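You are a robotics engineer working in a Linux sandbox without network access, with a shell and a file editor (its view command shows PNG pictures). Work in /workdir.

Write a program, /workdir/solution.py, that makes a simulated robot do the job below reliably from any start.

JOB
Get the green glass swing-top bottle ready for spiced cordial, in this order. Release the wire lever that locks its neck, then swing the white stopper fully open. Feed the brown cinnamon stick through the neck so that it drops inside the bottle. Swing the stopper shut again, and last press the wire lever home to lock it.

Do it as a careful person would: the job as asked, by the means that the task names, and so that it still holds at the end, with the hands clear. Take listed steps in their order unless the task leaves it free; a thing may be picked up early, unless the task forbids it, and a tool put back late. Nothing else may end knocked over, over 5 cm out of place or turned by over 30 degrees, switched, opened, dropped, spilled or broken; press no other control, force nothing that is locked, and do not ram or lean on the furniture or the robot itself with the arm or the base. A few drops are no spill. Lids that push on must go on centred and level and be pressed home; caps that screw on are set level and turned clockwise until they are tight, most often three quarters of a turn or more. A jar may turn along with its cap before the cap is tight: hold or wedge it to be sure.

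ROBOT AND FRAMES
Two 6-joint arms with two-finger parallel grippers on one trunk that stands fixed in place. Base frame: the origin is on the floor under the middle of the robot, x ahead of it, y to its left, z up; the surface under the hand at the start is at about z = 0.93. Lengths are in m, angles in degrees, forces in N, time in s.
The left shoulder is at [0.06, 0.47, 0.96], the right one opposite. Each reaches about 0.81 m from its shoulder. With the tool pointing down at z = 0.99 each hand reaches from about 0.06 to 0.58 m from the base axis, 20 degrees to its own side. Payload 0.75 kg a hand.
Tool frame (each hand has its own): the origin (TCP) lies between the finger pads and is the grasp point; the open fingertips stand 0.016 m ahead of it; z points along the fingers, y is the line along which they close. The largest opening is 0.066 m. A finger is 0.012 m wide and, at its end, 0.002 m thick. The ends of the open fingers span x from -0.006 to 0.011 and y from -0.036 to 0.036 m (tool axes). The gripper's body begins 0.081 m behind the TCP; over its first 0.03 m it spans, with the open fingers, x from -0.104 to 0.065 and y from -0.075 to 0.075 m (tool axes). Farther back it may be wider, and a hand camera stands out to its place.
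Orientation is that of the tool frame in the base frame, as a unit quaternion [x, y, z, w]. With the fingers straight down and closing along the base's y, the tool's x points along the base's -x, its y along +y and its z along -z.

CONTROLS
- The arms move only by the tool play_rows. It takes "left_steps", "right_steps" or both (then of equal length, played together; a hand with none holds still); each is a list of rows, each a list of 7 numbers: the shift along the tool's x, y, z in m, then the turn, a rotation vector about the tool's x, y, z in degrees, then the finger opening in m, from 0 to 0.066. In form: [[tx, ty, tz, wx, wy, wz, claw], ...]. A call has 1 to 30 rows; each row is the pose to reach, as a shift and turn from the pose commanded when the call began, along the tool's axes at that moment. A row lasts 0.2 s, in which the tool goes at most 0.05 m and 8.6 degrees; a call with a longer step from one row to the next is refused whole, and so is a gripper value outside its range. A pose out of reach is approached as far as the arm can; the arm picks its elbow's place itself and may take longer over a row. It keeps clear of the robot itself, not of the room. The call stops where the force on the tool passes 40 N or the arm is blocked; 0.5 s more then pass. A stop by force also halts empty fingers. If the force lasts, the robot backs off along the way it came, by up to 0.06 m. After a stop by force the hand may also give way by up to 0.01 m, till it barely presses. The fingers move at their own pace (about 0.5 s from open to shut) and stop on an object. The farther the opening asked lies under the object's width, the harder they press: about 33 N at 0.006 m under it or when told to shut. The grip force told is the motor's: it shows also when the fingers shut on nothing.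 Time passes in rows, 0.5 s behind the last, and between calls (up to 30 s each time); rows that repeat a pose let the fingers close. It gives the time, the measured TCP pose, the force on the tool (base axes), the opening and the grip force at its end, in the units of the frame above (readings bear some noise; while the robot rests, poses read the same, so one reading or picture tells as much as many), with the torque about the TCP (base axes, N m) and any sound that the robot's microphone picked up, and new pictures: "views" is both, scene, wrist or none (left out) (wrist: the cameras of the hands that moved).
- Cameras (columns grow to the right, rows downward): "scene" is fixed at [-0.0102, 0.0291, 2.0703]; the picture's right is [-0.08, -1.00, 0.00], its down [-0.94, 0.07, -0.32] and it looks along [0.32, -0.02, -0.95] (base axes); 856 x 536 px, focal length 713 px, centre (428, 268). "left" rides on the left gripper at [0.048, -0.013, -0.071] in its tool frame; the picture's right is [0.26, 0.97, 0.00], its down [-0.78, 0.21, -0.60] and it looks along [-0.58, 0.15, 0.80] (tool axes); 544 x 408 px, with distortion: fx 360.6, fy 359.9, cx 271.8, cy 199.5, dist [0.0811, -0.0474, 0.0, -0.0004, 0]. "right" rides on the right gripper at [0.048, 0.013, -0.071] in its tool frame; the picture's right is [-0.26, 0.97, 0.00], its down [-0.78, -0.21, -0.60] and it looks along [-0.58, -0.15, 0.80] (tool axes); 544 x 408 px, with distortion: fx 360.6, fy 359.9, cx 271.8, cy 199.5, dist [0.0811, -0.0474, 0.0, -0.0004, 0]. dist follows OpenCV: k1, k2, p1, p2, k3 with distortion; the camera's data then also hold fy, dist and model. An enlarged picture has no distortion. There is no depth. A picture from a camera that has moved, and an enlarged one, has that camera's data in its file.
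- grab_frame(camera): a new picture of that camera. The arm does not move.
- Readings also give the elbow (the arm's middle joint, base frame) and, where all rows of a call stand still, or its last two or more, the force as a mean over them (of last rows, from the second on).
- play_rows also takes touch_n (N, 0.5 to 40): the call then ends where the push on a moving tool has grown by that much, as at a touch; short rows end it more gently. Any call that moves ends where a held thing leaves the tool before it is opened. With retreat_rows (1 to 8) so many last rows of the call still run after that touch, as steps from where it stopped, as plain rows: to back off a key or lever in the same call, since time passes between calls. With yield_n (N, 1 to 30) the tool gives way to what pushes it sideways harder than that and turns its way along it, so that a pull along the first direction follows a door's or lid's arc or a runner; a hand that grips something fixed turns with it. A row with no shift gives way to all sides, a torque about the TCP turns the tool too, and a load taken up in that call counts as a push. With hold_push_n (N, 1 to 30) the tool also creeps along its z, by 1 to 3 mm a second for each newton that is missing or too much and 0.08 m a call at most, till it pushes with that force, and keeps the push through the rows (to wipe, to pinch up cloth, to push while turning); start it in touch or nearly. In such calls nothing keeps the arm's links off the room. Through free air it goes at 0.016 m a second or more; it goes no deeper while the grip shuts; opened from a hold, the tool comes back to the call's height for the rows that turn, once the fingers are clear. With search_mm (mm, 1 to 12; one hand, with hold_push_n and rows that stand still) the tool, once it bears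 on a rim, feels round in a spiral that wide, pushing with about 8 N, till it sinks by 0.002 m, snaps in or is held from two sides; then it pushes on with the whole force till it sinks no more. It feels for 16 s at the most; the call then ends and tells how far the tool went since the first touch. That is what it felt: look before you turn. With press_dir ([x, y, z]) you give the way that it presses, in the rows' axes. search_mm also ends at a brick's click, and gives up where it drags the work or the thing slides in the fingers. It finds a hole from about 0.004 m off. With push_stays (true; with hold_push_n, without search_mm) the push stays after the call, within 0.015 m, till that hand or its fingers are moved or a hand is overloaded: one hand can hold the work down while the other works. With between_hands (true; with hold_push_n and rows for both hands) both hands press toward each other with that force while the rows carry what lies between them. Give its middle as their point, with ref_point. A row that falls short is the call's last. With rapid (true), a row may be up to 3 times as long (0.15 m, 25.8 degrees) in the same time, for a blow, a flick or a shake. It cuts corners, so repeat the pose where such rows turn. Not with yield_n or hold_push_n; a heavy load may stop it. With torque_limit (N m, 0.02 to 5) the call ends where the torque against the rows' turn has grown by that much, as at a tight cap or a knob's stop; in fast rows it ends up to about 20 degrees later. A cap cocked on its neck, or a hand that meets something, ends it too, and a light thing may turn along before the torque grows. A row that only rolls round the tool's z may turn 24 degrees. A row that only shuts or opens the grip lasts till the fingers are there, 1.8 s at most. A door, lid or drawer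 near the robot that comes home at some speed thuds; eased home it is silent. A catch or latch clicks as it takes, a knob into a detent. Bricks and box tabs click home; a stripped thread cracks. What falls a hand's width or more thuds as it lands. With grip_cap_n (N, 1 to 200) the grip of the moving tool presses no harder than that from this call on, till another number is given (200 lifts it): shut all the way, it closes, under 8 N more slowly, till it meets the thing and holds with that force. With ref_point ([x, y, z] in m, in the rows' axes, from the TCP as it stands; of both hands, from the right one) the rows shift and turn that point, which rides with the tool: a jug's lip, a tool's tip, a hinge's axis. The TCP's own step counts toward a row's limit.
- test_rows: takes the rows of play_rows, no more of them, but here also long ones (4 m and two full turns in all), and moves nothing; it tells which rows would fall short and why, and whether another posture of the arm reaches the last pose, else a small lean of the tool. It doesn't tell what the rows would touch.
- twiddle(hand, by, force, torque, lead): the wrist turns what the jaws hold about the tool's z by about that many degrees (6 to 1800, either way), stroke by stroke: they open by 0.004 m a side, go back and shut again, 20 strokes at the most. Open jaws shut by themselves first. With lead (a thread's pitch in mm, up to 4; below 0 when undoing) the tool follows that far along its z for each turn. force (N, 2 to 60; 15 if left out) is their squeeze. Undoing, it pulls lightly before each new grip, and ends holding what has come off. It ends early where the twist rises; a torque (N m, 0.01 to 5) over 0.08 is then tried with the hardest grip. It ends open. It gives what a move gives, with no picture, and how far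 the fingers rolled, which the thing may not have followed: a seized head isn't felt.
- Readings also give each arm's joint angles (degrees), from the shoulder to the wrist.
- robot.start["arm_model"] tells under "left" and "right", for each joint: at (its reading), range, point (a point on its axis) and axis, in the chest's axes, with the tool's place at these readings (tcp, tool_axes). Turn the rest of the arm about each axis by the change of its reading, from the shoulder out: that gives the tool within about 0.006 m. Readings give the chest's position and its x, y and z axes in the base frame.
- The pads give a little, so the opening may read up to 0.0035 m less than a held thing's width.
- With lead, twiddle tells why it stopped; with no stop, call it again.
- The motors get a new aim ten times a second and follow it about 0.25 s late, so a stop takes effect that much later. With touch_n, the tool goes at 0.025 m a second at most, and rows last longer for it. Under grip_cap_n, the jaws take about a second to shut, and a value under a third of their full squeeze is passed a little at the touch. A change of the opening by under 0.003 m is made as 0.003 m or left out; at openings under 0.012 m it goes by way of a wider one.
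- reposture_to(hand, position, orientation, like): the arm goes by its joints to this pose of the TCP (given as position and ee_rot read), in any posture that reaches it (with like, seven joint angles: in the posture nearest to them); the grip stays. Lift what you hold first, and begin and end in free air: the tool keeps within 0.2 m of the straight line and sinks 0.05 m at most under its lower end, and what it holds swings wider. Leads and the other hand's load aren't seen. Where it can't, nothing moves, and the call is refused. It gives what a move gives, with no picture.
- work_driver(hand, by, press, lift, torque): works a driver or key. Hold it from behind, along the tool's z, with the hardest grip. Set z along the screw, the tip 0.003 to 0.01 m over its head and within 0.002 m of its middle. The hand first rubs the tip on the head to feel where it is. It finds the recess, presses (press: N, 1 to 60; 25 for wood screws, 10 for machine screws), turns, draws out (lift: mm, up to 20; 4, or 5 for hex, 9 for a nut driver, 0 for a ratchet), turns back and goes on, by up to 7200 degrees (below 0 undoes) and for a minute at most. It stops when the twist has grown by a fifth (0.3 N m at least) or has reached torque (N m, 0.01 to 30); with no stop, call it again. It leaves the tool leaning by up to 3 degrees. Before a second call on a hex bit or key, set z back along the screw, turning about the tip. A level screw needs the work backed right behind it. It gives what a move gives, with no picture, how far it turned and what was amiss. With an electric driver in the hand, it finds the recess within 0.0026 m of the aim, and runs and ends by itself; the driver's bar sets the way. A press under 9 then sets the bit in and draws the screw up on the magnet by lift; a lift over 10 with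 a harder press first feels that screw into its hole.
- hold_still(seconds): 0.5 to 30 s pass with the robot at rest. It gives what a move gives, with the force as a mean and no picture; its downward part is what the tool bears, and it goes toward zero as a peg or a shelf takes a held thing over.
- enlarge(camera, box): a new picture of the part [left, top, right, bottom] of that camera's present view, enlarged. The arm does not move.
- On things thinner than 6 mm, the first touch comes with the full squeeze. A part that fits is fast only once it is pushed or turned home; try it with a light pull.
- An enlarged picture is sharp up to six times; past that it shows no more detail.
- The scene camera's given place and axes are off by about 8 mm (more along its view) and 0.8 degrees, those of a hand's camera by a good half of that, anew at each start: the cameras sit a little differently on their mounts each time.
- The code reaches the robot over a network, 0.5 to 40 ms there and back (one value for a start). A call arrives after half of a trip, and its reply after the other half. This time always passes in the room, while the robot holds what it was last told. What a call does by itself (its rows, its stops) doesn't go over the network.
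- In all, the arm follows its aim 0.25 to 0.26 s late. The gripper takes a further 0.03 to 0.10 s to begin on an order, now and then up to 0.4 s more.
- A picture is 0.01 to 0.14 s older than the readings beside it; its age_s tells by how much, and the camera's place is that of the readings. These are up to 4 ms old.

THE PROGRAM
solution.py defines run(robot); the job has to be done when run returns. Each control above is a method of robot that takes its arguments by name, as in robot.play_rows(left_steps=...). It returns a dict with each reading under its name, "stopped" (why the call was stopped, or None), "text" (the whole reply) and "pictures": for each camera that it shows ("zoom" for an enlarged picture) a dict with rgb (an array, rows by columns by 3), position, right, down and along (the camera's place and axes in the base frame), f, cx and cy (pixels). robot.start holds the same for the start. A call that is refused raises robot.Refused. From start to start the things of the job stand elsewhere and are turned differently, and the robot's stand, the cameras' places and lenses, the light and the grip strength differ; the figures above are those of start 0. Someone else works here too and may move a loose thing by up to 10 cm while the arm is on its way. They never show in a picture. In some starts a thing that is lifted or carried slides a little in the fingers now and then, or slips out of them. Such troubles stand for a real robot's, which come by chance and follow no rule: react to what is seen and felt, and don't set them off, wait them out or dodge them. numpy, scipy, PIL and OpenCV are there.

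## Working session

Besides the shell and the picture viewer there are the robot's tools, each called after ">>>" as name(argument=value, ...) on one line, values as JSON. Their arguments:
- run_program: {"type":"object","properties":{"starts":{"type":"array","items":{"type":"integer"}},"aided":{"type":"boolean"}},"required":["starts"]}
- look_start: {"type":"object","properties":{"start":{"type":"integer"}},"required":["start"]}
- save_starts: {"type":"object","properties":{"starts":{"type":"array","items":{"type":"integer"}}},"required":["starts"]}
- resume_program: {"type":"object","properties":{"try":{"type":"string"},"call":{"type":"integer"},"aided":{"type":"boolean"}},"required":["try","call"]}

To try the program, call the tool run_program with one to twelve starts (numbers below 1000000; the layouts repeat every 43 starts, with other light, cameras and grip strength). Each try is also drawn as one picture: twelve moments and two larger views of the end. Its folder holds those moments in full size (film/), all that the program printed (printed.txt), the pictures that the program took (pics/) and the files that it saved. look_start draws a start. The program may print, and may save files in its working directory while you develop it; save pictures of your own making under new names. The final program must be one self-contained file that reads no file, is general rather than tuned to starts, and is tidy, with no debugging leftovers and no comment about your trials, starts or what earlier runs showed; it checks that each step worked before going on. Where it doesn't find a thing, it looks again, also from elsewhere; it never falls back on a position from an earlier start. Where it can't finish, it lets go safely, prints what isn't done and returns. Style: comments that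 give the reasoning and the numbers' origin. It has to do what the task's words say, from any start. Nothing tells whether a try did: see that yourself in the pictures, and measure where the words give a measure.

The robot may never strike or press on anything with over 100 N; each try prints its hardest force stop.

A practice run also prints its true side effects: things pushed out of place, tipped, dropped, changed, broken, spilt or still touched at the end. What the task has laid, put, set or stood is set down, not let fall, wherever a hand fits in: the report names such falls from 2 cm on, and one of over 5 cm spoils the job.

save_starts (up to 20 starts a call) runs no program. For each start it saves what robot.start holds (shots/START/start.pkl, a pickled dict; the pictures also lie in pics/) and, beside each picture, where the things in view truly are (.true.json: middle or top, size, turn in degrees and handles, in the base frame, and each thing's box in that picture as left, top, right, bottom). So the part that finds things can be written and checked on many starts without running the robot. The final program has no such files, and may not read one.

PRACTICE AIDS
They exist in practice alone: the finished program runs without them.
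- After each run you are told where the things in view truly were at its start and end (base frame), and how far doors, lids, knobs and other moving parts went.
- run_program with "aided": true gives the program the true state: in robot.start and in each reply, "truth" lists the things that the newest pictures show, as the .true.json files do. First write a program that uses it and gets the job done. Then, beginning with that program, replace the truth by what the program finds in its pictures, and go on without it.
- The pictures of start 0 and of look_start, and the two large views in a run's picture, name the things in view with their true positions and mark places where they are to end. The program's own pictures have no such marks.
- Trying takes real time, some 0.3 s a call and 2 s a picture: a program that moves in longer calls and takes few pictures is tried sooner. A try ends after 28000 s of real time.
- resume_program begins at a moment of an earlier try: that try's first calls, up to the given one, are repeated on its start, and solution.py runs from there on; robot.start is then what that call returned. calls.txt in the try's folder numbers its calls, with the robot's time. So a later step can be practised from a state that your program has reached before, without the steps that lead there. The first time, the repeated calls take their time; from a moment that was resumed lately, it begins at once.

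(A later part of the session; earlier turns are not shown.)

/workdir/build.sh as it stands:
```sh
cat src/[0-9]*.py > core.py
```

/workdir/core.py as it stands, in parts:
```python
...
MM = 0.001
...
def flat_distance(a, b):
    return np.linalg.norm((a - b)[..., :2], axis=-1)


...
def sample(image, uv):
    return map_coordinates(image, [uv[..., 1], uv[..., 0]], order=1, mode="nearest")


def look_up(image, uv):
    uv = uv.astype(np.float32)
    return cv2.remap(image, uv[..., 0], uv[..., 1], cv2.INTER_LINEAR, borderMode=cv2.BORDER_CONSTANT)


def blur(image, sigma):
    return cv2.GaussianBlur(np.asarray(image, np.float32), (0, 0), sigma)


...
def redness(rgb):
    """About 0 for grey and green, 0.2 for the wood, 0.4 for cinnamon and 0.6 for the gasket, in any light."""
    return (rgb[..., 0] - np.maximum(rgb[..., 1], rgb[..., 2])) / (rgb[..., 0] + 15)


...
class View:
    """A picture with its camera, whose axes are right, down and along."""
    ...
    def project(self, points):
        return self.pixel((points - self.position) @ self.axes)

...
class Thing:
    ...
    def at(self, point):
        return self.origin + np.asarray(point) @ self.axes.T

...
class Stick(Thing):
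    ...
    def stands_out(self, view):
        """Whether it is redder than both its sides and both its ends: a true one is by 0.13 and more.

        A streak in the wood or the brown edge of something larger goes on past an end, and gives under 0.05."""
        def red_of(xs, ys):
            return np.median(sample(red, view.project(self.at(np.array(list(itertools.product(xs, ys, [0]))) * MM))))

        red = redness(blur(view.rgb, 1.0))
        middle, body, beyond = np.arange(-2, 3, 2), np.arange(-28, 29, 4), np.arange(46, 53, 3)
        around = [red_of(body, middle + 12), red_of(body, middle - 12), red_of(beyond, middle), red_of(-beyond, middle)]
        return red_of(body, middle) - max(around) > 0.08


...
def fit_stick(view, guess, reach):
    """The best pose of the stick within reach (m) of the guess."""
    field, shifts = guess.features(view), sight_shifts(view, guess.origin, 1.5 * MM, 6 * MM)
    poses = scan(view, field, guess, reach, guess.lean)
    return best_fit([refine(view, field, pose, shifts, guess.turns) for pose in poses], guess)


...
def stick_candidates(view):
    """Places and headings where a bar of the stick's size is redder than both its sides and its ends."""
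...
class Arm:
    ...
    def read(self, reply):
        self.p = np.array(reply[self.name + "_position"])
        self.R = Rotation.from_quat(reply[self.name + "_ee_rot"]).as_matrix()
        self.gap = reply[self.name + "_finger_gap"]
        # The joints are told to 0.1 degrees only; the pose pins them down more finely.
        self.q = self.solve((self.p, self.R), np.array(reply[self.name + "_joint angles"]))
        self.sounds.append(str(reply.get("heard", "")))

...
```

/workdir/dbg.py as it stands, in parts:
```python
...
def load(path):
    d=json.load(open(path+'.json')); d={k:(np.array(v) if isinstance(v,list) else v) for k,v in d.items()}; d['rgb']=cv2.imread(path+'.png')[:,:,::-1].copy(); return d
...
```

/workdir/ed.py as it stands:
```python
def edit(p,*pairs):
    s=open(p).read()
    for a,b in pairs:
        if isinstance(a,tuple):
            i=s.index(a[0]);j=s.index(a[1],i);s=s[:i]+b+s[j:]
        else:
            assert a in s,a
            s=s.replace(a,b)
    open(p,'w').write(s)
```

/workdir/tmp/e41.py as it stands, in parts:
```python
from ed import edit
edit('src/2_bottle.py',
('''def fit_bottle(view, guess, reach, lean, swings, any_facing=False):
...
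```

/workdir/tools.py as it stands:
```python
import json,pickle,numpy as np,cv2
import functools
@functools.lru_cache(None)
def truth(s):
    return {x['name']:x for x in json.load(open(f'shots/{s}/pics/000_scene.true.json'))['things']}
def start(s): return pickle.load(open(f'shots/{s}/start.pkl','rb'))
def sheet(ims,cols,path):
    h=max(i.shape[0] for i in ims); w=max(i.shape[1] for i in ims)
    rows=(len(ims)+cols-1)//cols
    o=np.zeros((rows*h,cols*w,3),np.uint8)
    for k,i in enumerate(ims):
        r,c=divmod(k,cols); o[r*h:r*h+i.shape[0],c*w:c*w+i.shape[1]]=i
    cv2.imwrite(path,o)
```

```bash
cd /workdir && cat > tmp/lit2.py <<'EOF'
from dbg import *
def measure(view,st):
    rgb=blur(view.rgb,1.0)
    def of(xs,ys):
        uv=view.project(st.at(np.array(list(itertools.product(xs,ys,[0])))*MM))
        return np.median(look_up(rgb,uv[None])[0],0)
    m,b,e=np.arange(-2,3,2),np.arange(-28,29,4),np.arange(46,53,3)
    return of(b,m),np.array([of(b,m+12),of(b,m-12),of(e,m),of(-e,m)])
rows={856:[],544:[]}
fs=[f for f in glob.glob('runs/0[234]*/v*_s.png')]
print(len(fs))
for f in fs:
    n=int(f.split('/v')[-1].split('_')[0]);p=os.path.dirname(f)+f'/look{n:02d}.pkl'
    try: view,guess,extra,t,fit=pickle.load(open(p,'rb'))
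    except Exception as e: continue
    if type(fit).__name__!='Stick' or fit.score<0.5 or abs(fit.origin[2]-0.934)>0.03: continue
    body,around=measure(view,fit)
    true='cinnamon stick' in t and flat_distance(np.array(t['cinnamon stick']['centre']),fit.origin)<0.05
    rows[int(view.size[0])].append((around[:2,1].max()/body[1],around[:2,1].min()/body[1],true,fit.stands_out(view)))
    if rows[int(view.size[0])][-1][0]<1.05 or not true: print(p,rows[int(view.size[0])][-1],fit.origin,fit.score)
for k,r in rows.items():
    r=np.array(r,float);print(k,len(r),np.percentile(r[:,:2],[0,5,50,100],axis=0))
d='runs/041_start2033/pics/'
view=View(load(d+'189_scene'))
for g,n in zip(stick_candidates(view),(190,191,192,193)):
    if not os.path.exists(d+f'{n}_zoom.png'): break
    z=View(load(d+f'{n}_zoom'));s=fit_stick(z,g,0.012);body,around=measure(z,s);print(n,s.origin,s.score,s.stands_out(z),around[:,1]/body[1])
EOF
PYTHONPATH=.:$PYTHONPATH python tmp/lit2.py; ls runs/041_start2033/pics | grep png | sed -n '50,75p' | tr '\n' ' '
```

```text
1907
runs/036_start172/look67.pkl (np.float32(2.198369), np.float32(1.3231641), np.False_, np.False_) [ 0.6457 -0.3866  0.9303] 0.5472543841726977
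runs/026_start5/look52.pkl (np.float32(1.36124), np.float32(0.2992685), np.False_, np.False_) [ 0.6487 -0.3978  0.9355] 0.5461865249313181
runs/026_start5/look110.pkl (np.float32(1.0426828), np.float32(0.3957919), np.False_, np.False_) [ 0.7175 -0.41    0.9358] 0.5333053476254156
runs/026_start5/look73.pkl (np.float32(2.5148094), np.float32(0.50537705), np.False_, np.False_) [ 0.6432 -0.5015  0.9412] 0.5401429045849168
runs/026_start5/look89.pkl (np.float32(3.5715802), np.float32(0.67121005), np.False_, np.False_) [ 0.687  -0.5147  0.9533] 0.5160480999093086
runs/026_start5/look125.pkl (np.float32(2.1345036), np.float32(0.47517103), np.False_, np.False_) [ 0.7147 -0.512   0.9419] 0.5427986572203655
runs/026_start5/look111.pkl (np.float32(0.96864104), np.float32(0.45803), np.False_, np.False_) [ 0.6866 -0.4154  0.9586] 0.5083376839341821
runs/026_start5/look88.pkl (np.float32(2.2322552), np.float32(0.47325915), np.False_, np.False_) [ 0.698  -0.5098  0.94  ] 0.5687167922416543
856 311 [[1.2005 1.0468]
 [1.3667 1.2194]
 [1.5504 1.4517]
 [1.7876 1.6203]]
544 358 [[0.9686 0.2993]
 [1.3915 1.1495]
 [1.6391 1.4357]
 [3.5716 2.0529]]
190 [ 0.7396 -0.4774  0.9277] 0.29313553896325223 True [0.3654 0.2489 0.593  0.6495]
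191 [ 0.6561 -0.5177  0.9298] 0.5029705625644239 True [2.6789 0.4621 1.5887 1.1668]
166_zoom.png 170_zoom.png 171_zoom.png 173_zoom.png 174_zoom.png 178_zoom.png 179_zoom.png 189_scene.png 190_zoom.png 191_zoom.png 197_scene.png 198_zoom.png 199_zoom.png 200_zoom.png 201_zoom.png 203_right.png 204_zoom.png 205_zoom.png 206_zoom.png 207_zoom.png 209_right.png 210_zoom.png 211_zoom.png 212_zoom.png 214_zoom.png 217_left.png 
```

```bash
cd /workdir && cat >> tmp/lit2.py <<'EOF'
for k,r in rows.items():
    r=np.array(r,float);r=r[r[:,2]>0];print(k,len(r),np.sort(r[:,1])[:12].round(2), (r[:,3]==0).sum())
EOF
PYTHONPATH=.:$PYTHONPATH python tmp/lit2.py | tail -2
```

```text
856 311 [1.05 1.1  1.1  1.12 1.14 1.15 1.16 1.2  1.2  1.2  1.2  1.21] 0
544 350 [1.08 1.1  1.1  1.12 1.12 1.13 1.14 1.14 1.14 1.15 1.15 1.15] 16
```

```bash
cd /workdir && cat > tmp/e45.py <<'EOF'
from ed import edit
edit('src/2_bottle.py',
('''        """Whether it is redder than both its sides and both its ends: a true one is by 0.13 and more.

        A streak in the wood or the brown edge of something larger goes on past an end, and gives under 0.05."""
        def red_of(xs, ys):
            return np.median(sample(red, view.project(self.at(np.array(list(itertools.product(xs, ys, [0]))) * MM))))

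        red = redness(blur(view.rgb, 1.0))
        middle, body, beyond = np.arange(-2, 3, 2), np.arange(-28, 29, 4), np.arange(46, 53, 3)
        around = [red_of(body, middle + 12), red_of(body, middle - 12), red_of(beyond, middle), red_of(-beyond, middle)]
        return red_of(body, middle) - max(around) > 0.08
''','''        """Whether it is a brown bar with bare wood along both its sides and beyond both its ends."""
        def colour(xs, ys):
            uv = view.project(self.at(np.array(list(itertools.product(xs, ys, [0]))) * MM))
            return [np.median(sample(image, uv)) for image in images]

        rgb = blur(view.rgb, 1.0)
        images = redness(rgb), rgb[..., 1]
        middle, body, beyond = np.arange(-2, 3, 2), np.arange(-28, 29, 4), np.arange(46, 53, 3)
        patches = (body, middle), (body, middle + 12), (body, middle - 12), (beyond, middle), (-beyond, middle)
        red, green = np.transpose([colour(*patch) for patch in patches])
        # The stick is redder than all four by 0.13 and more. A streak in the wood or the brown edge of something
        # larger goes on past an end, and gives under 0.05.
        # The wood beside it is lighter than it, even in a shadow; what lies beside a brown handle is a third darker.
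        return red[0] - red[1:].max() > 0.08 and green[1:3].min() > 0.8 * green[0]
'''))
EOF
PYTHONPATH=.:$PYTHONPATH python tmp/e45.py && sh build.sh && PYTHONPATH=.:$PYTHONPATH python tmp/lit2.py | tail -5; awk 'length>120' core.py; python -m pyflakes core.py 2>&1 | head; sed -n 255,410p src/6_job.py
```

```text
 [3.5716 2.0529]]
190 [ 0.7396 -0.4774  0.9277] 0.29313553896325223 False [0.3654 0.2489 0.593  0.6495]
191 [ 0.6561 -0.5177  0.9298] 0.5029705625644239 False [2.6789 0.4621 1.5887 1.1668]
856 311 [1.05 1.1  1.1  1.12 1.14 1.15 1.16 1.2  1.2  1.2  1.2  1.21] 0
544 350 [1.08 1.1  1.1  1.12 1.12 1.13 1.14 1.14 1.14 1.15 1.15 1.15] 16
python3.13: No module named pyflakes
            hand.settle(hold_pose(hand, expected, toward, back), MM + 0.03 * back, step=0.01)
            if flat_distance(self.sight(hand, 0.012 + 0.2 * back).origin, expected) > 0.01 + 0.3 * back:
                raise Trouble("the bottle has been moved")

        # In short steps with a look after each: a push of 4 cm rocks a bottle that has
        # been moved meanwhile, but it takes nearly 6 cm at this height to topple it.
        now = heading(hand.axes[:, 2])
        while distance() > 0.09:
            step_to(max(distance() - 0.035, 0.07), now)
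        if abs(azimuth - now) > 8:
            # Over a wide swivel the arm's error changes by more than the jaws clear the glass.
            hand.follow([hold_pose(hand, hand.bottle.origin, toward, 0.07)
                         for toward in np.linspace(now, azimuth, int(abs(azimuth - now) / 5) + 2)], step=0.012, swing=6)
            self.sight(hand, 0.03)
        if distance() > 0.05:
            step_to(0.038, azimuth)
        # The open jaws clear the glass by 6 mm a side; shut off-centre they would tilt the bottle.
        for _ in range(3):
            step_to(0.0, azimuth)
            if np.linalg.norm(hand.point(HOLD_POINT) + UP * HOLD_DEPTH - hand.bottle.origin) < 3 * MM:
                break
        self.holder, self.stood = hand, self.stood or (hand, hand.bottle)
        hand.set_gap(0.0, grip_cap_n=FULL_GRIP)
        if abs(hand.gap - HOLD_GAP) > 7 * MM:
            self.let_go()
            raise Trouble("the jaws did not shut on the bottle's shoulder")

    def let_go(self):
        if self.holder:
            self.holder.set_gap(FULL_GAP)
            self.holder = None

    def carry(self, hand, grip, place, spin):
        """Take the held bottle just off the counter to place, turned by spin; or as far as it stays upright.

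        If it slides down, its base drags and it leans: by 10 degrees in one leg of the way; 18 would topple it."""
        start, self.lifted = hand.bottle.origin + UP * LIFT, copy.copy(hand)
        way = np.r_[(place - start)[:2], 0.0]
        leg, legs = 0, int(max(abs(spin) / 24, np.linalg.norm(way) / 0.024)) + 1
        # The shoulder joint sticks until the command leads it by some 2 degrees, so lifting takes a few goes.
        for _ in range(legs + 8):
            slid = hand.point(HOLD_POINT)[2] + HOLD_DEPTH - hand.bottle.origin[2]
            pose = hold_pose(hand, start + way * leg / legs + UP * slid, grip + spin * leg / legs)
            hand.move(pose, step=0.012 if leg else 0.005, swing=4)
            trailing = np.linalg.norm(self.sight_carried())
            if leg == legs or trailing > MOST_TRAIL or hand.gap < LEAST_HOLD_GAP:
                return
            if start[2] - hand.bottle.origin[2] < LIFT / 3:
                leg += 1

    def set_down(self):
        hand = self.holder
        hand.land(LIFT + 0.04)
        # If it leans, the counter now holds its base while the hand goes over that.
        for _ in range(3):
            trail = self.sight_carried()
            if np.linalg.norm(trail) < MOST_TRAIL / 2:
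                break
            p, R = hand.pose_at(hand.goal)
            hand.move((p + 0.8 * trail, R), step=0.005, free=False)
        hand.sag = self.lifted.sag
        hand.rest()
        hand.bottle = hand.bottle.moved(spin=onto(hand.bottle.axes[:, 2], UP), about=hand.bottle.base)
        self.lifted = None
        self.let_go()

    def stroke(self, hand, grip, place, spin):
        """Take the bottle at the heading grip, carry it, set it down however far that went, and see where it stands."""
        self.take_hold(hand, grip)
        attempt(self.robot, lambda: self.carry(hand, grip, place, spin))
        self.set_down()
        # Should it have slipped, a finger may have caught the lever.
        self.sight(hand, 0.03, "lever")
        # Set down at a lean, it comes to rest on one finger, which would spin it on the way out.
        for _ in range(4):
            aside = (hand.bottle.origin - UP * HOLD_DEPTH - hand.point(HOLD_POINT)) @ hand.axes[:, 1]
            if abs(aside) < 3 * MM:
                break
            hand.settle((hand.p + hand.axes[:, 1] * aside, hand.R), step=0.005)
            self.sight(hand)

    def bring(self, hand, goal, turning_place, within=(0.018, 7)):
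        """Stand the bottle as goal stands, within that distance and angle.

        What one stroke cannot turn is turned at turning_place first."""
        for _ in range(10):
            if hand.bottle.stands_like(goal, *within):
                return
            origin, place, spin = hand.bottle.origin, goal.origin, wrap(goal.facing - hand.bottle.facing)
            here, there, midway = (hold_range(hand, p) for p in (origin, place, turning_place))
            if here is None or there is None:
                raise Trouble("the bottle is out of reach")
            if not there[0] - here[1] - 4 < spin < there[1] - here[0] + 4:
                # Go the way round that suits two strokes better, and share the turn between them.
                least, most = midway[0] - here[1] + there[0] - midway[1], midway[1] - here[0] + there[1] - midway[0]
                spin = min(spin, spin - 360 * np.sign(spin), key=lambda s: abs(2 * s - least - most))
                spin = np.interp(spin, (least, most), (midway[0] - here[1], midway[1] - here[0]))
                place, there = turning_place, midway
            # Both ends of the stroke keep equally far, in proportion, from the ends of their ranges.
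            span = (there[0] - here[1], there[1] - here[0] + 1e-6)
            self.stroke(hand, np.interp(spin, span, here[::-1]), place, np.clip(spin, *span))
        raise Trouble("the bottle did not come to stand as wanted")

    def plan_stand(self):
        """How the bottle should stand for the work. If the stick is in the way everywhere, it is drawn aside first."""
        left, right = self.left, self.right
        stands = work_stands(left, right, stand_places(self.edge))
        if not stands:
            raise Trouble("the arms do not both reach over the counter")
        for _ in range(3):
            stand = stands[0] if self.fed else roomy_stand(right, self.find_stick(), stands)
            if stand is not None:
                return stand
            parked = parking(right, self.stick, stands[0])
            self.come_near(left)
            self.bring(left, Bottle(parked.origin, left.bottle.axes), parked.origin, within=(0.018, 30))
            self.withdraw(left)
            pick = best_pick(right, fetch_choices(right, self.find_stick()), parked, 0.03)
            if pick is not None:
                self.draw_stick(pick)
        raise Trouble("the stick could not be drawn out of the bottle's way")

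    def steady(self, anew=False):
        """Have the left hand hold the bottle, stood where the right one can work on it."""
        if self.holder and not anew:
            return
        left, stand = self.left, self.plan_stand()
        if self.come_near() is self.right:
            self.bring(self.right, stand, stand.origin)
            self.come_near(left)
        stand = stand.moved(-self.discord, turn(UP, -self.ease))
        self.bring(left, stand, stand.origin)
        self.take_hold(left, left.bottle.facing + HOLD_SIDE)
        left.rest()
        self.right.bottle = left.bottle.moved(self.discord)

    # ------------------------------------------------------------ lever and stopper

    def approach(self, pose, doubt):
        """Bring the right hand to 2 cm from pose(bottle, back), looking at the bottle on the way."""
        hand = self.right
        if hand.q[5] > 0:
            hand.travel(standoff(hand, pose, 0.11), WRIST_UP)
            self.sight(hand, 0.05, doubt)
        hand.settle(standoff(hand, pose, 0.06), 3 * MM)
        self.discord = (self.sight(hand, 0.025, doubt).origin - self.left.bottle.origin) * [1, 1, 0]
        hand.settle(pose(hand.bottle, 0.022))
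        self.sight(hand, 0.015)

    def release_lever(self):
        self.steady()
        hand = self.right
        self.approach(lambda bottle, back: lever_pose(hand, bottle, *LEVER_LIFT[0], back), "lever")
        bottle = hand.bottle
        hand.settle(lever_pose(hand, bottle, *LEVER_LIFT[0]), step=0.006)
        hand.follow([lever_pose(hand, bottle, *point) for point in LEVER_LIFT[1:]], step=0.003, free=False)
```

```bash
cd /workdir && cp core.py solution.py && cp core.py old/core_043.py && python -c "import ast;ast.parse(open('solution.py').read())"
```

```text
(no output)
```

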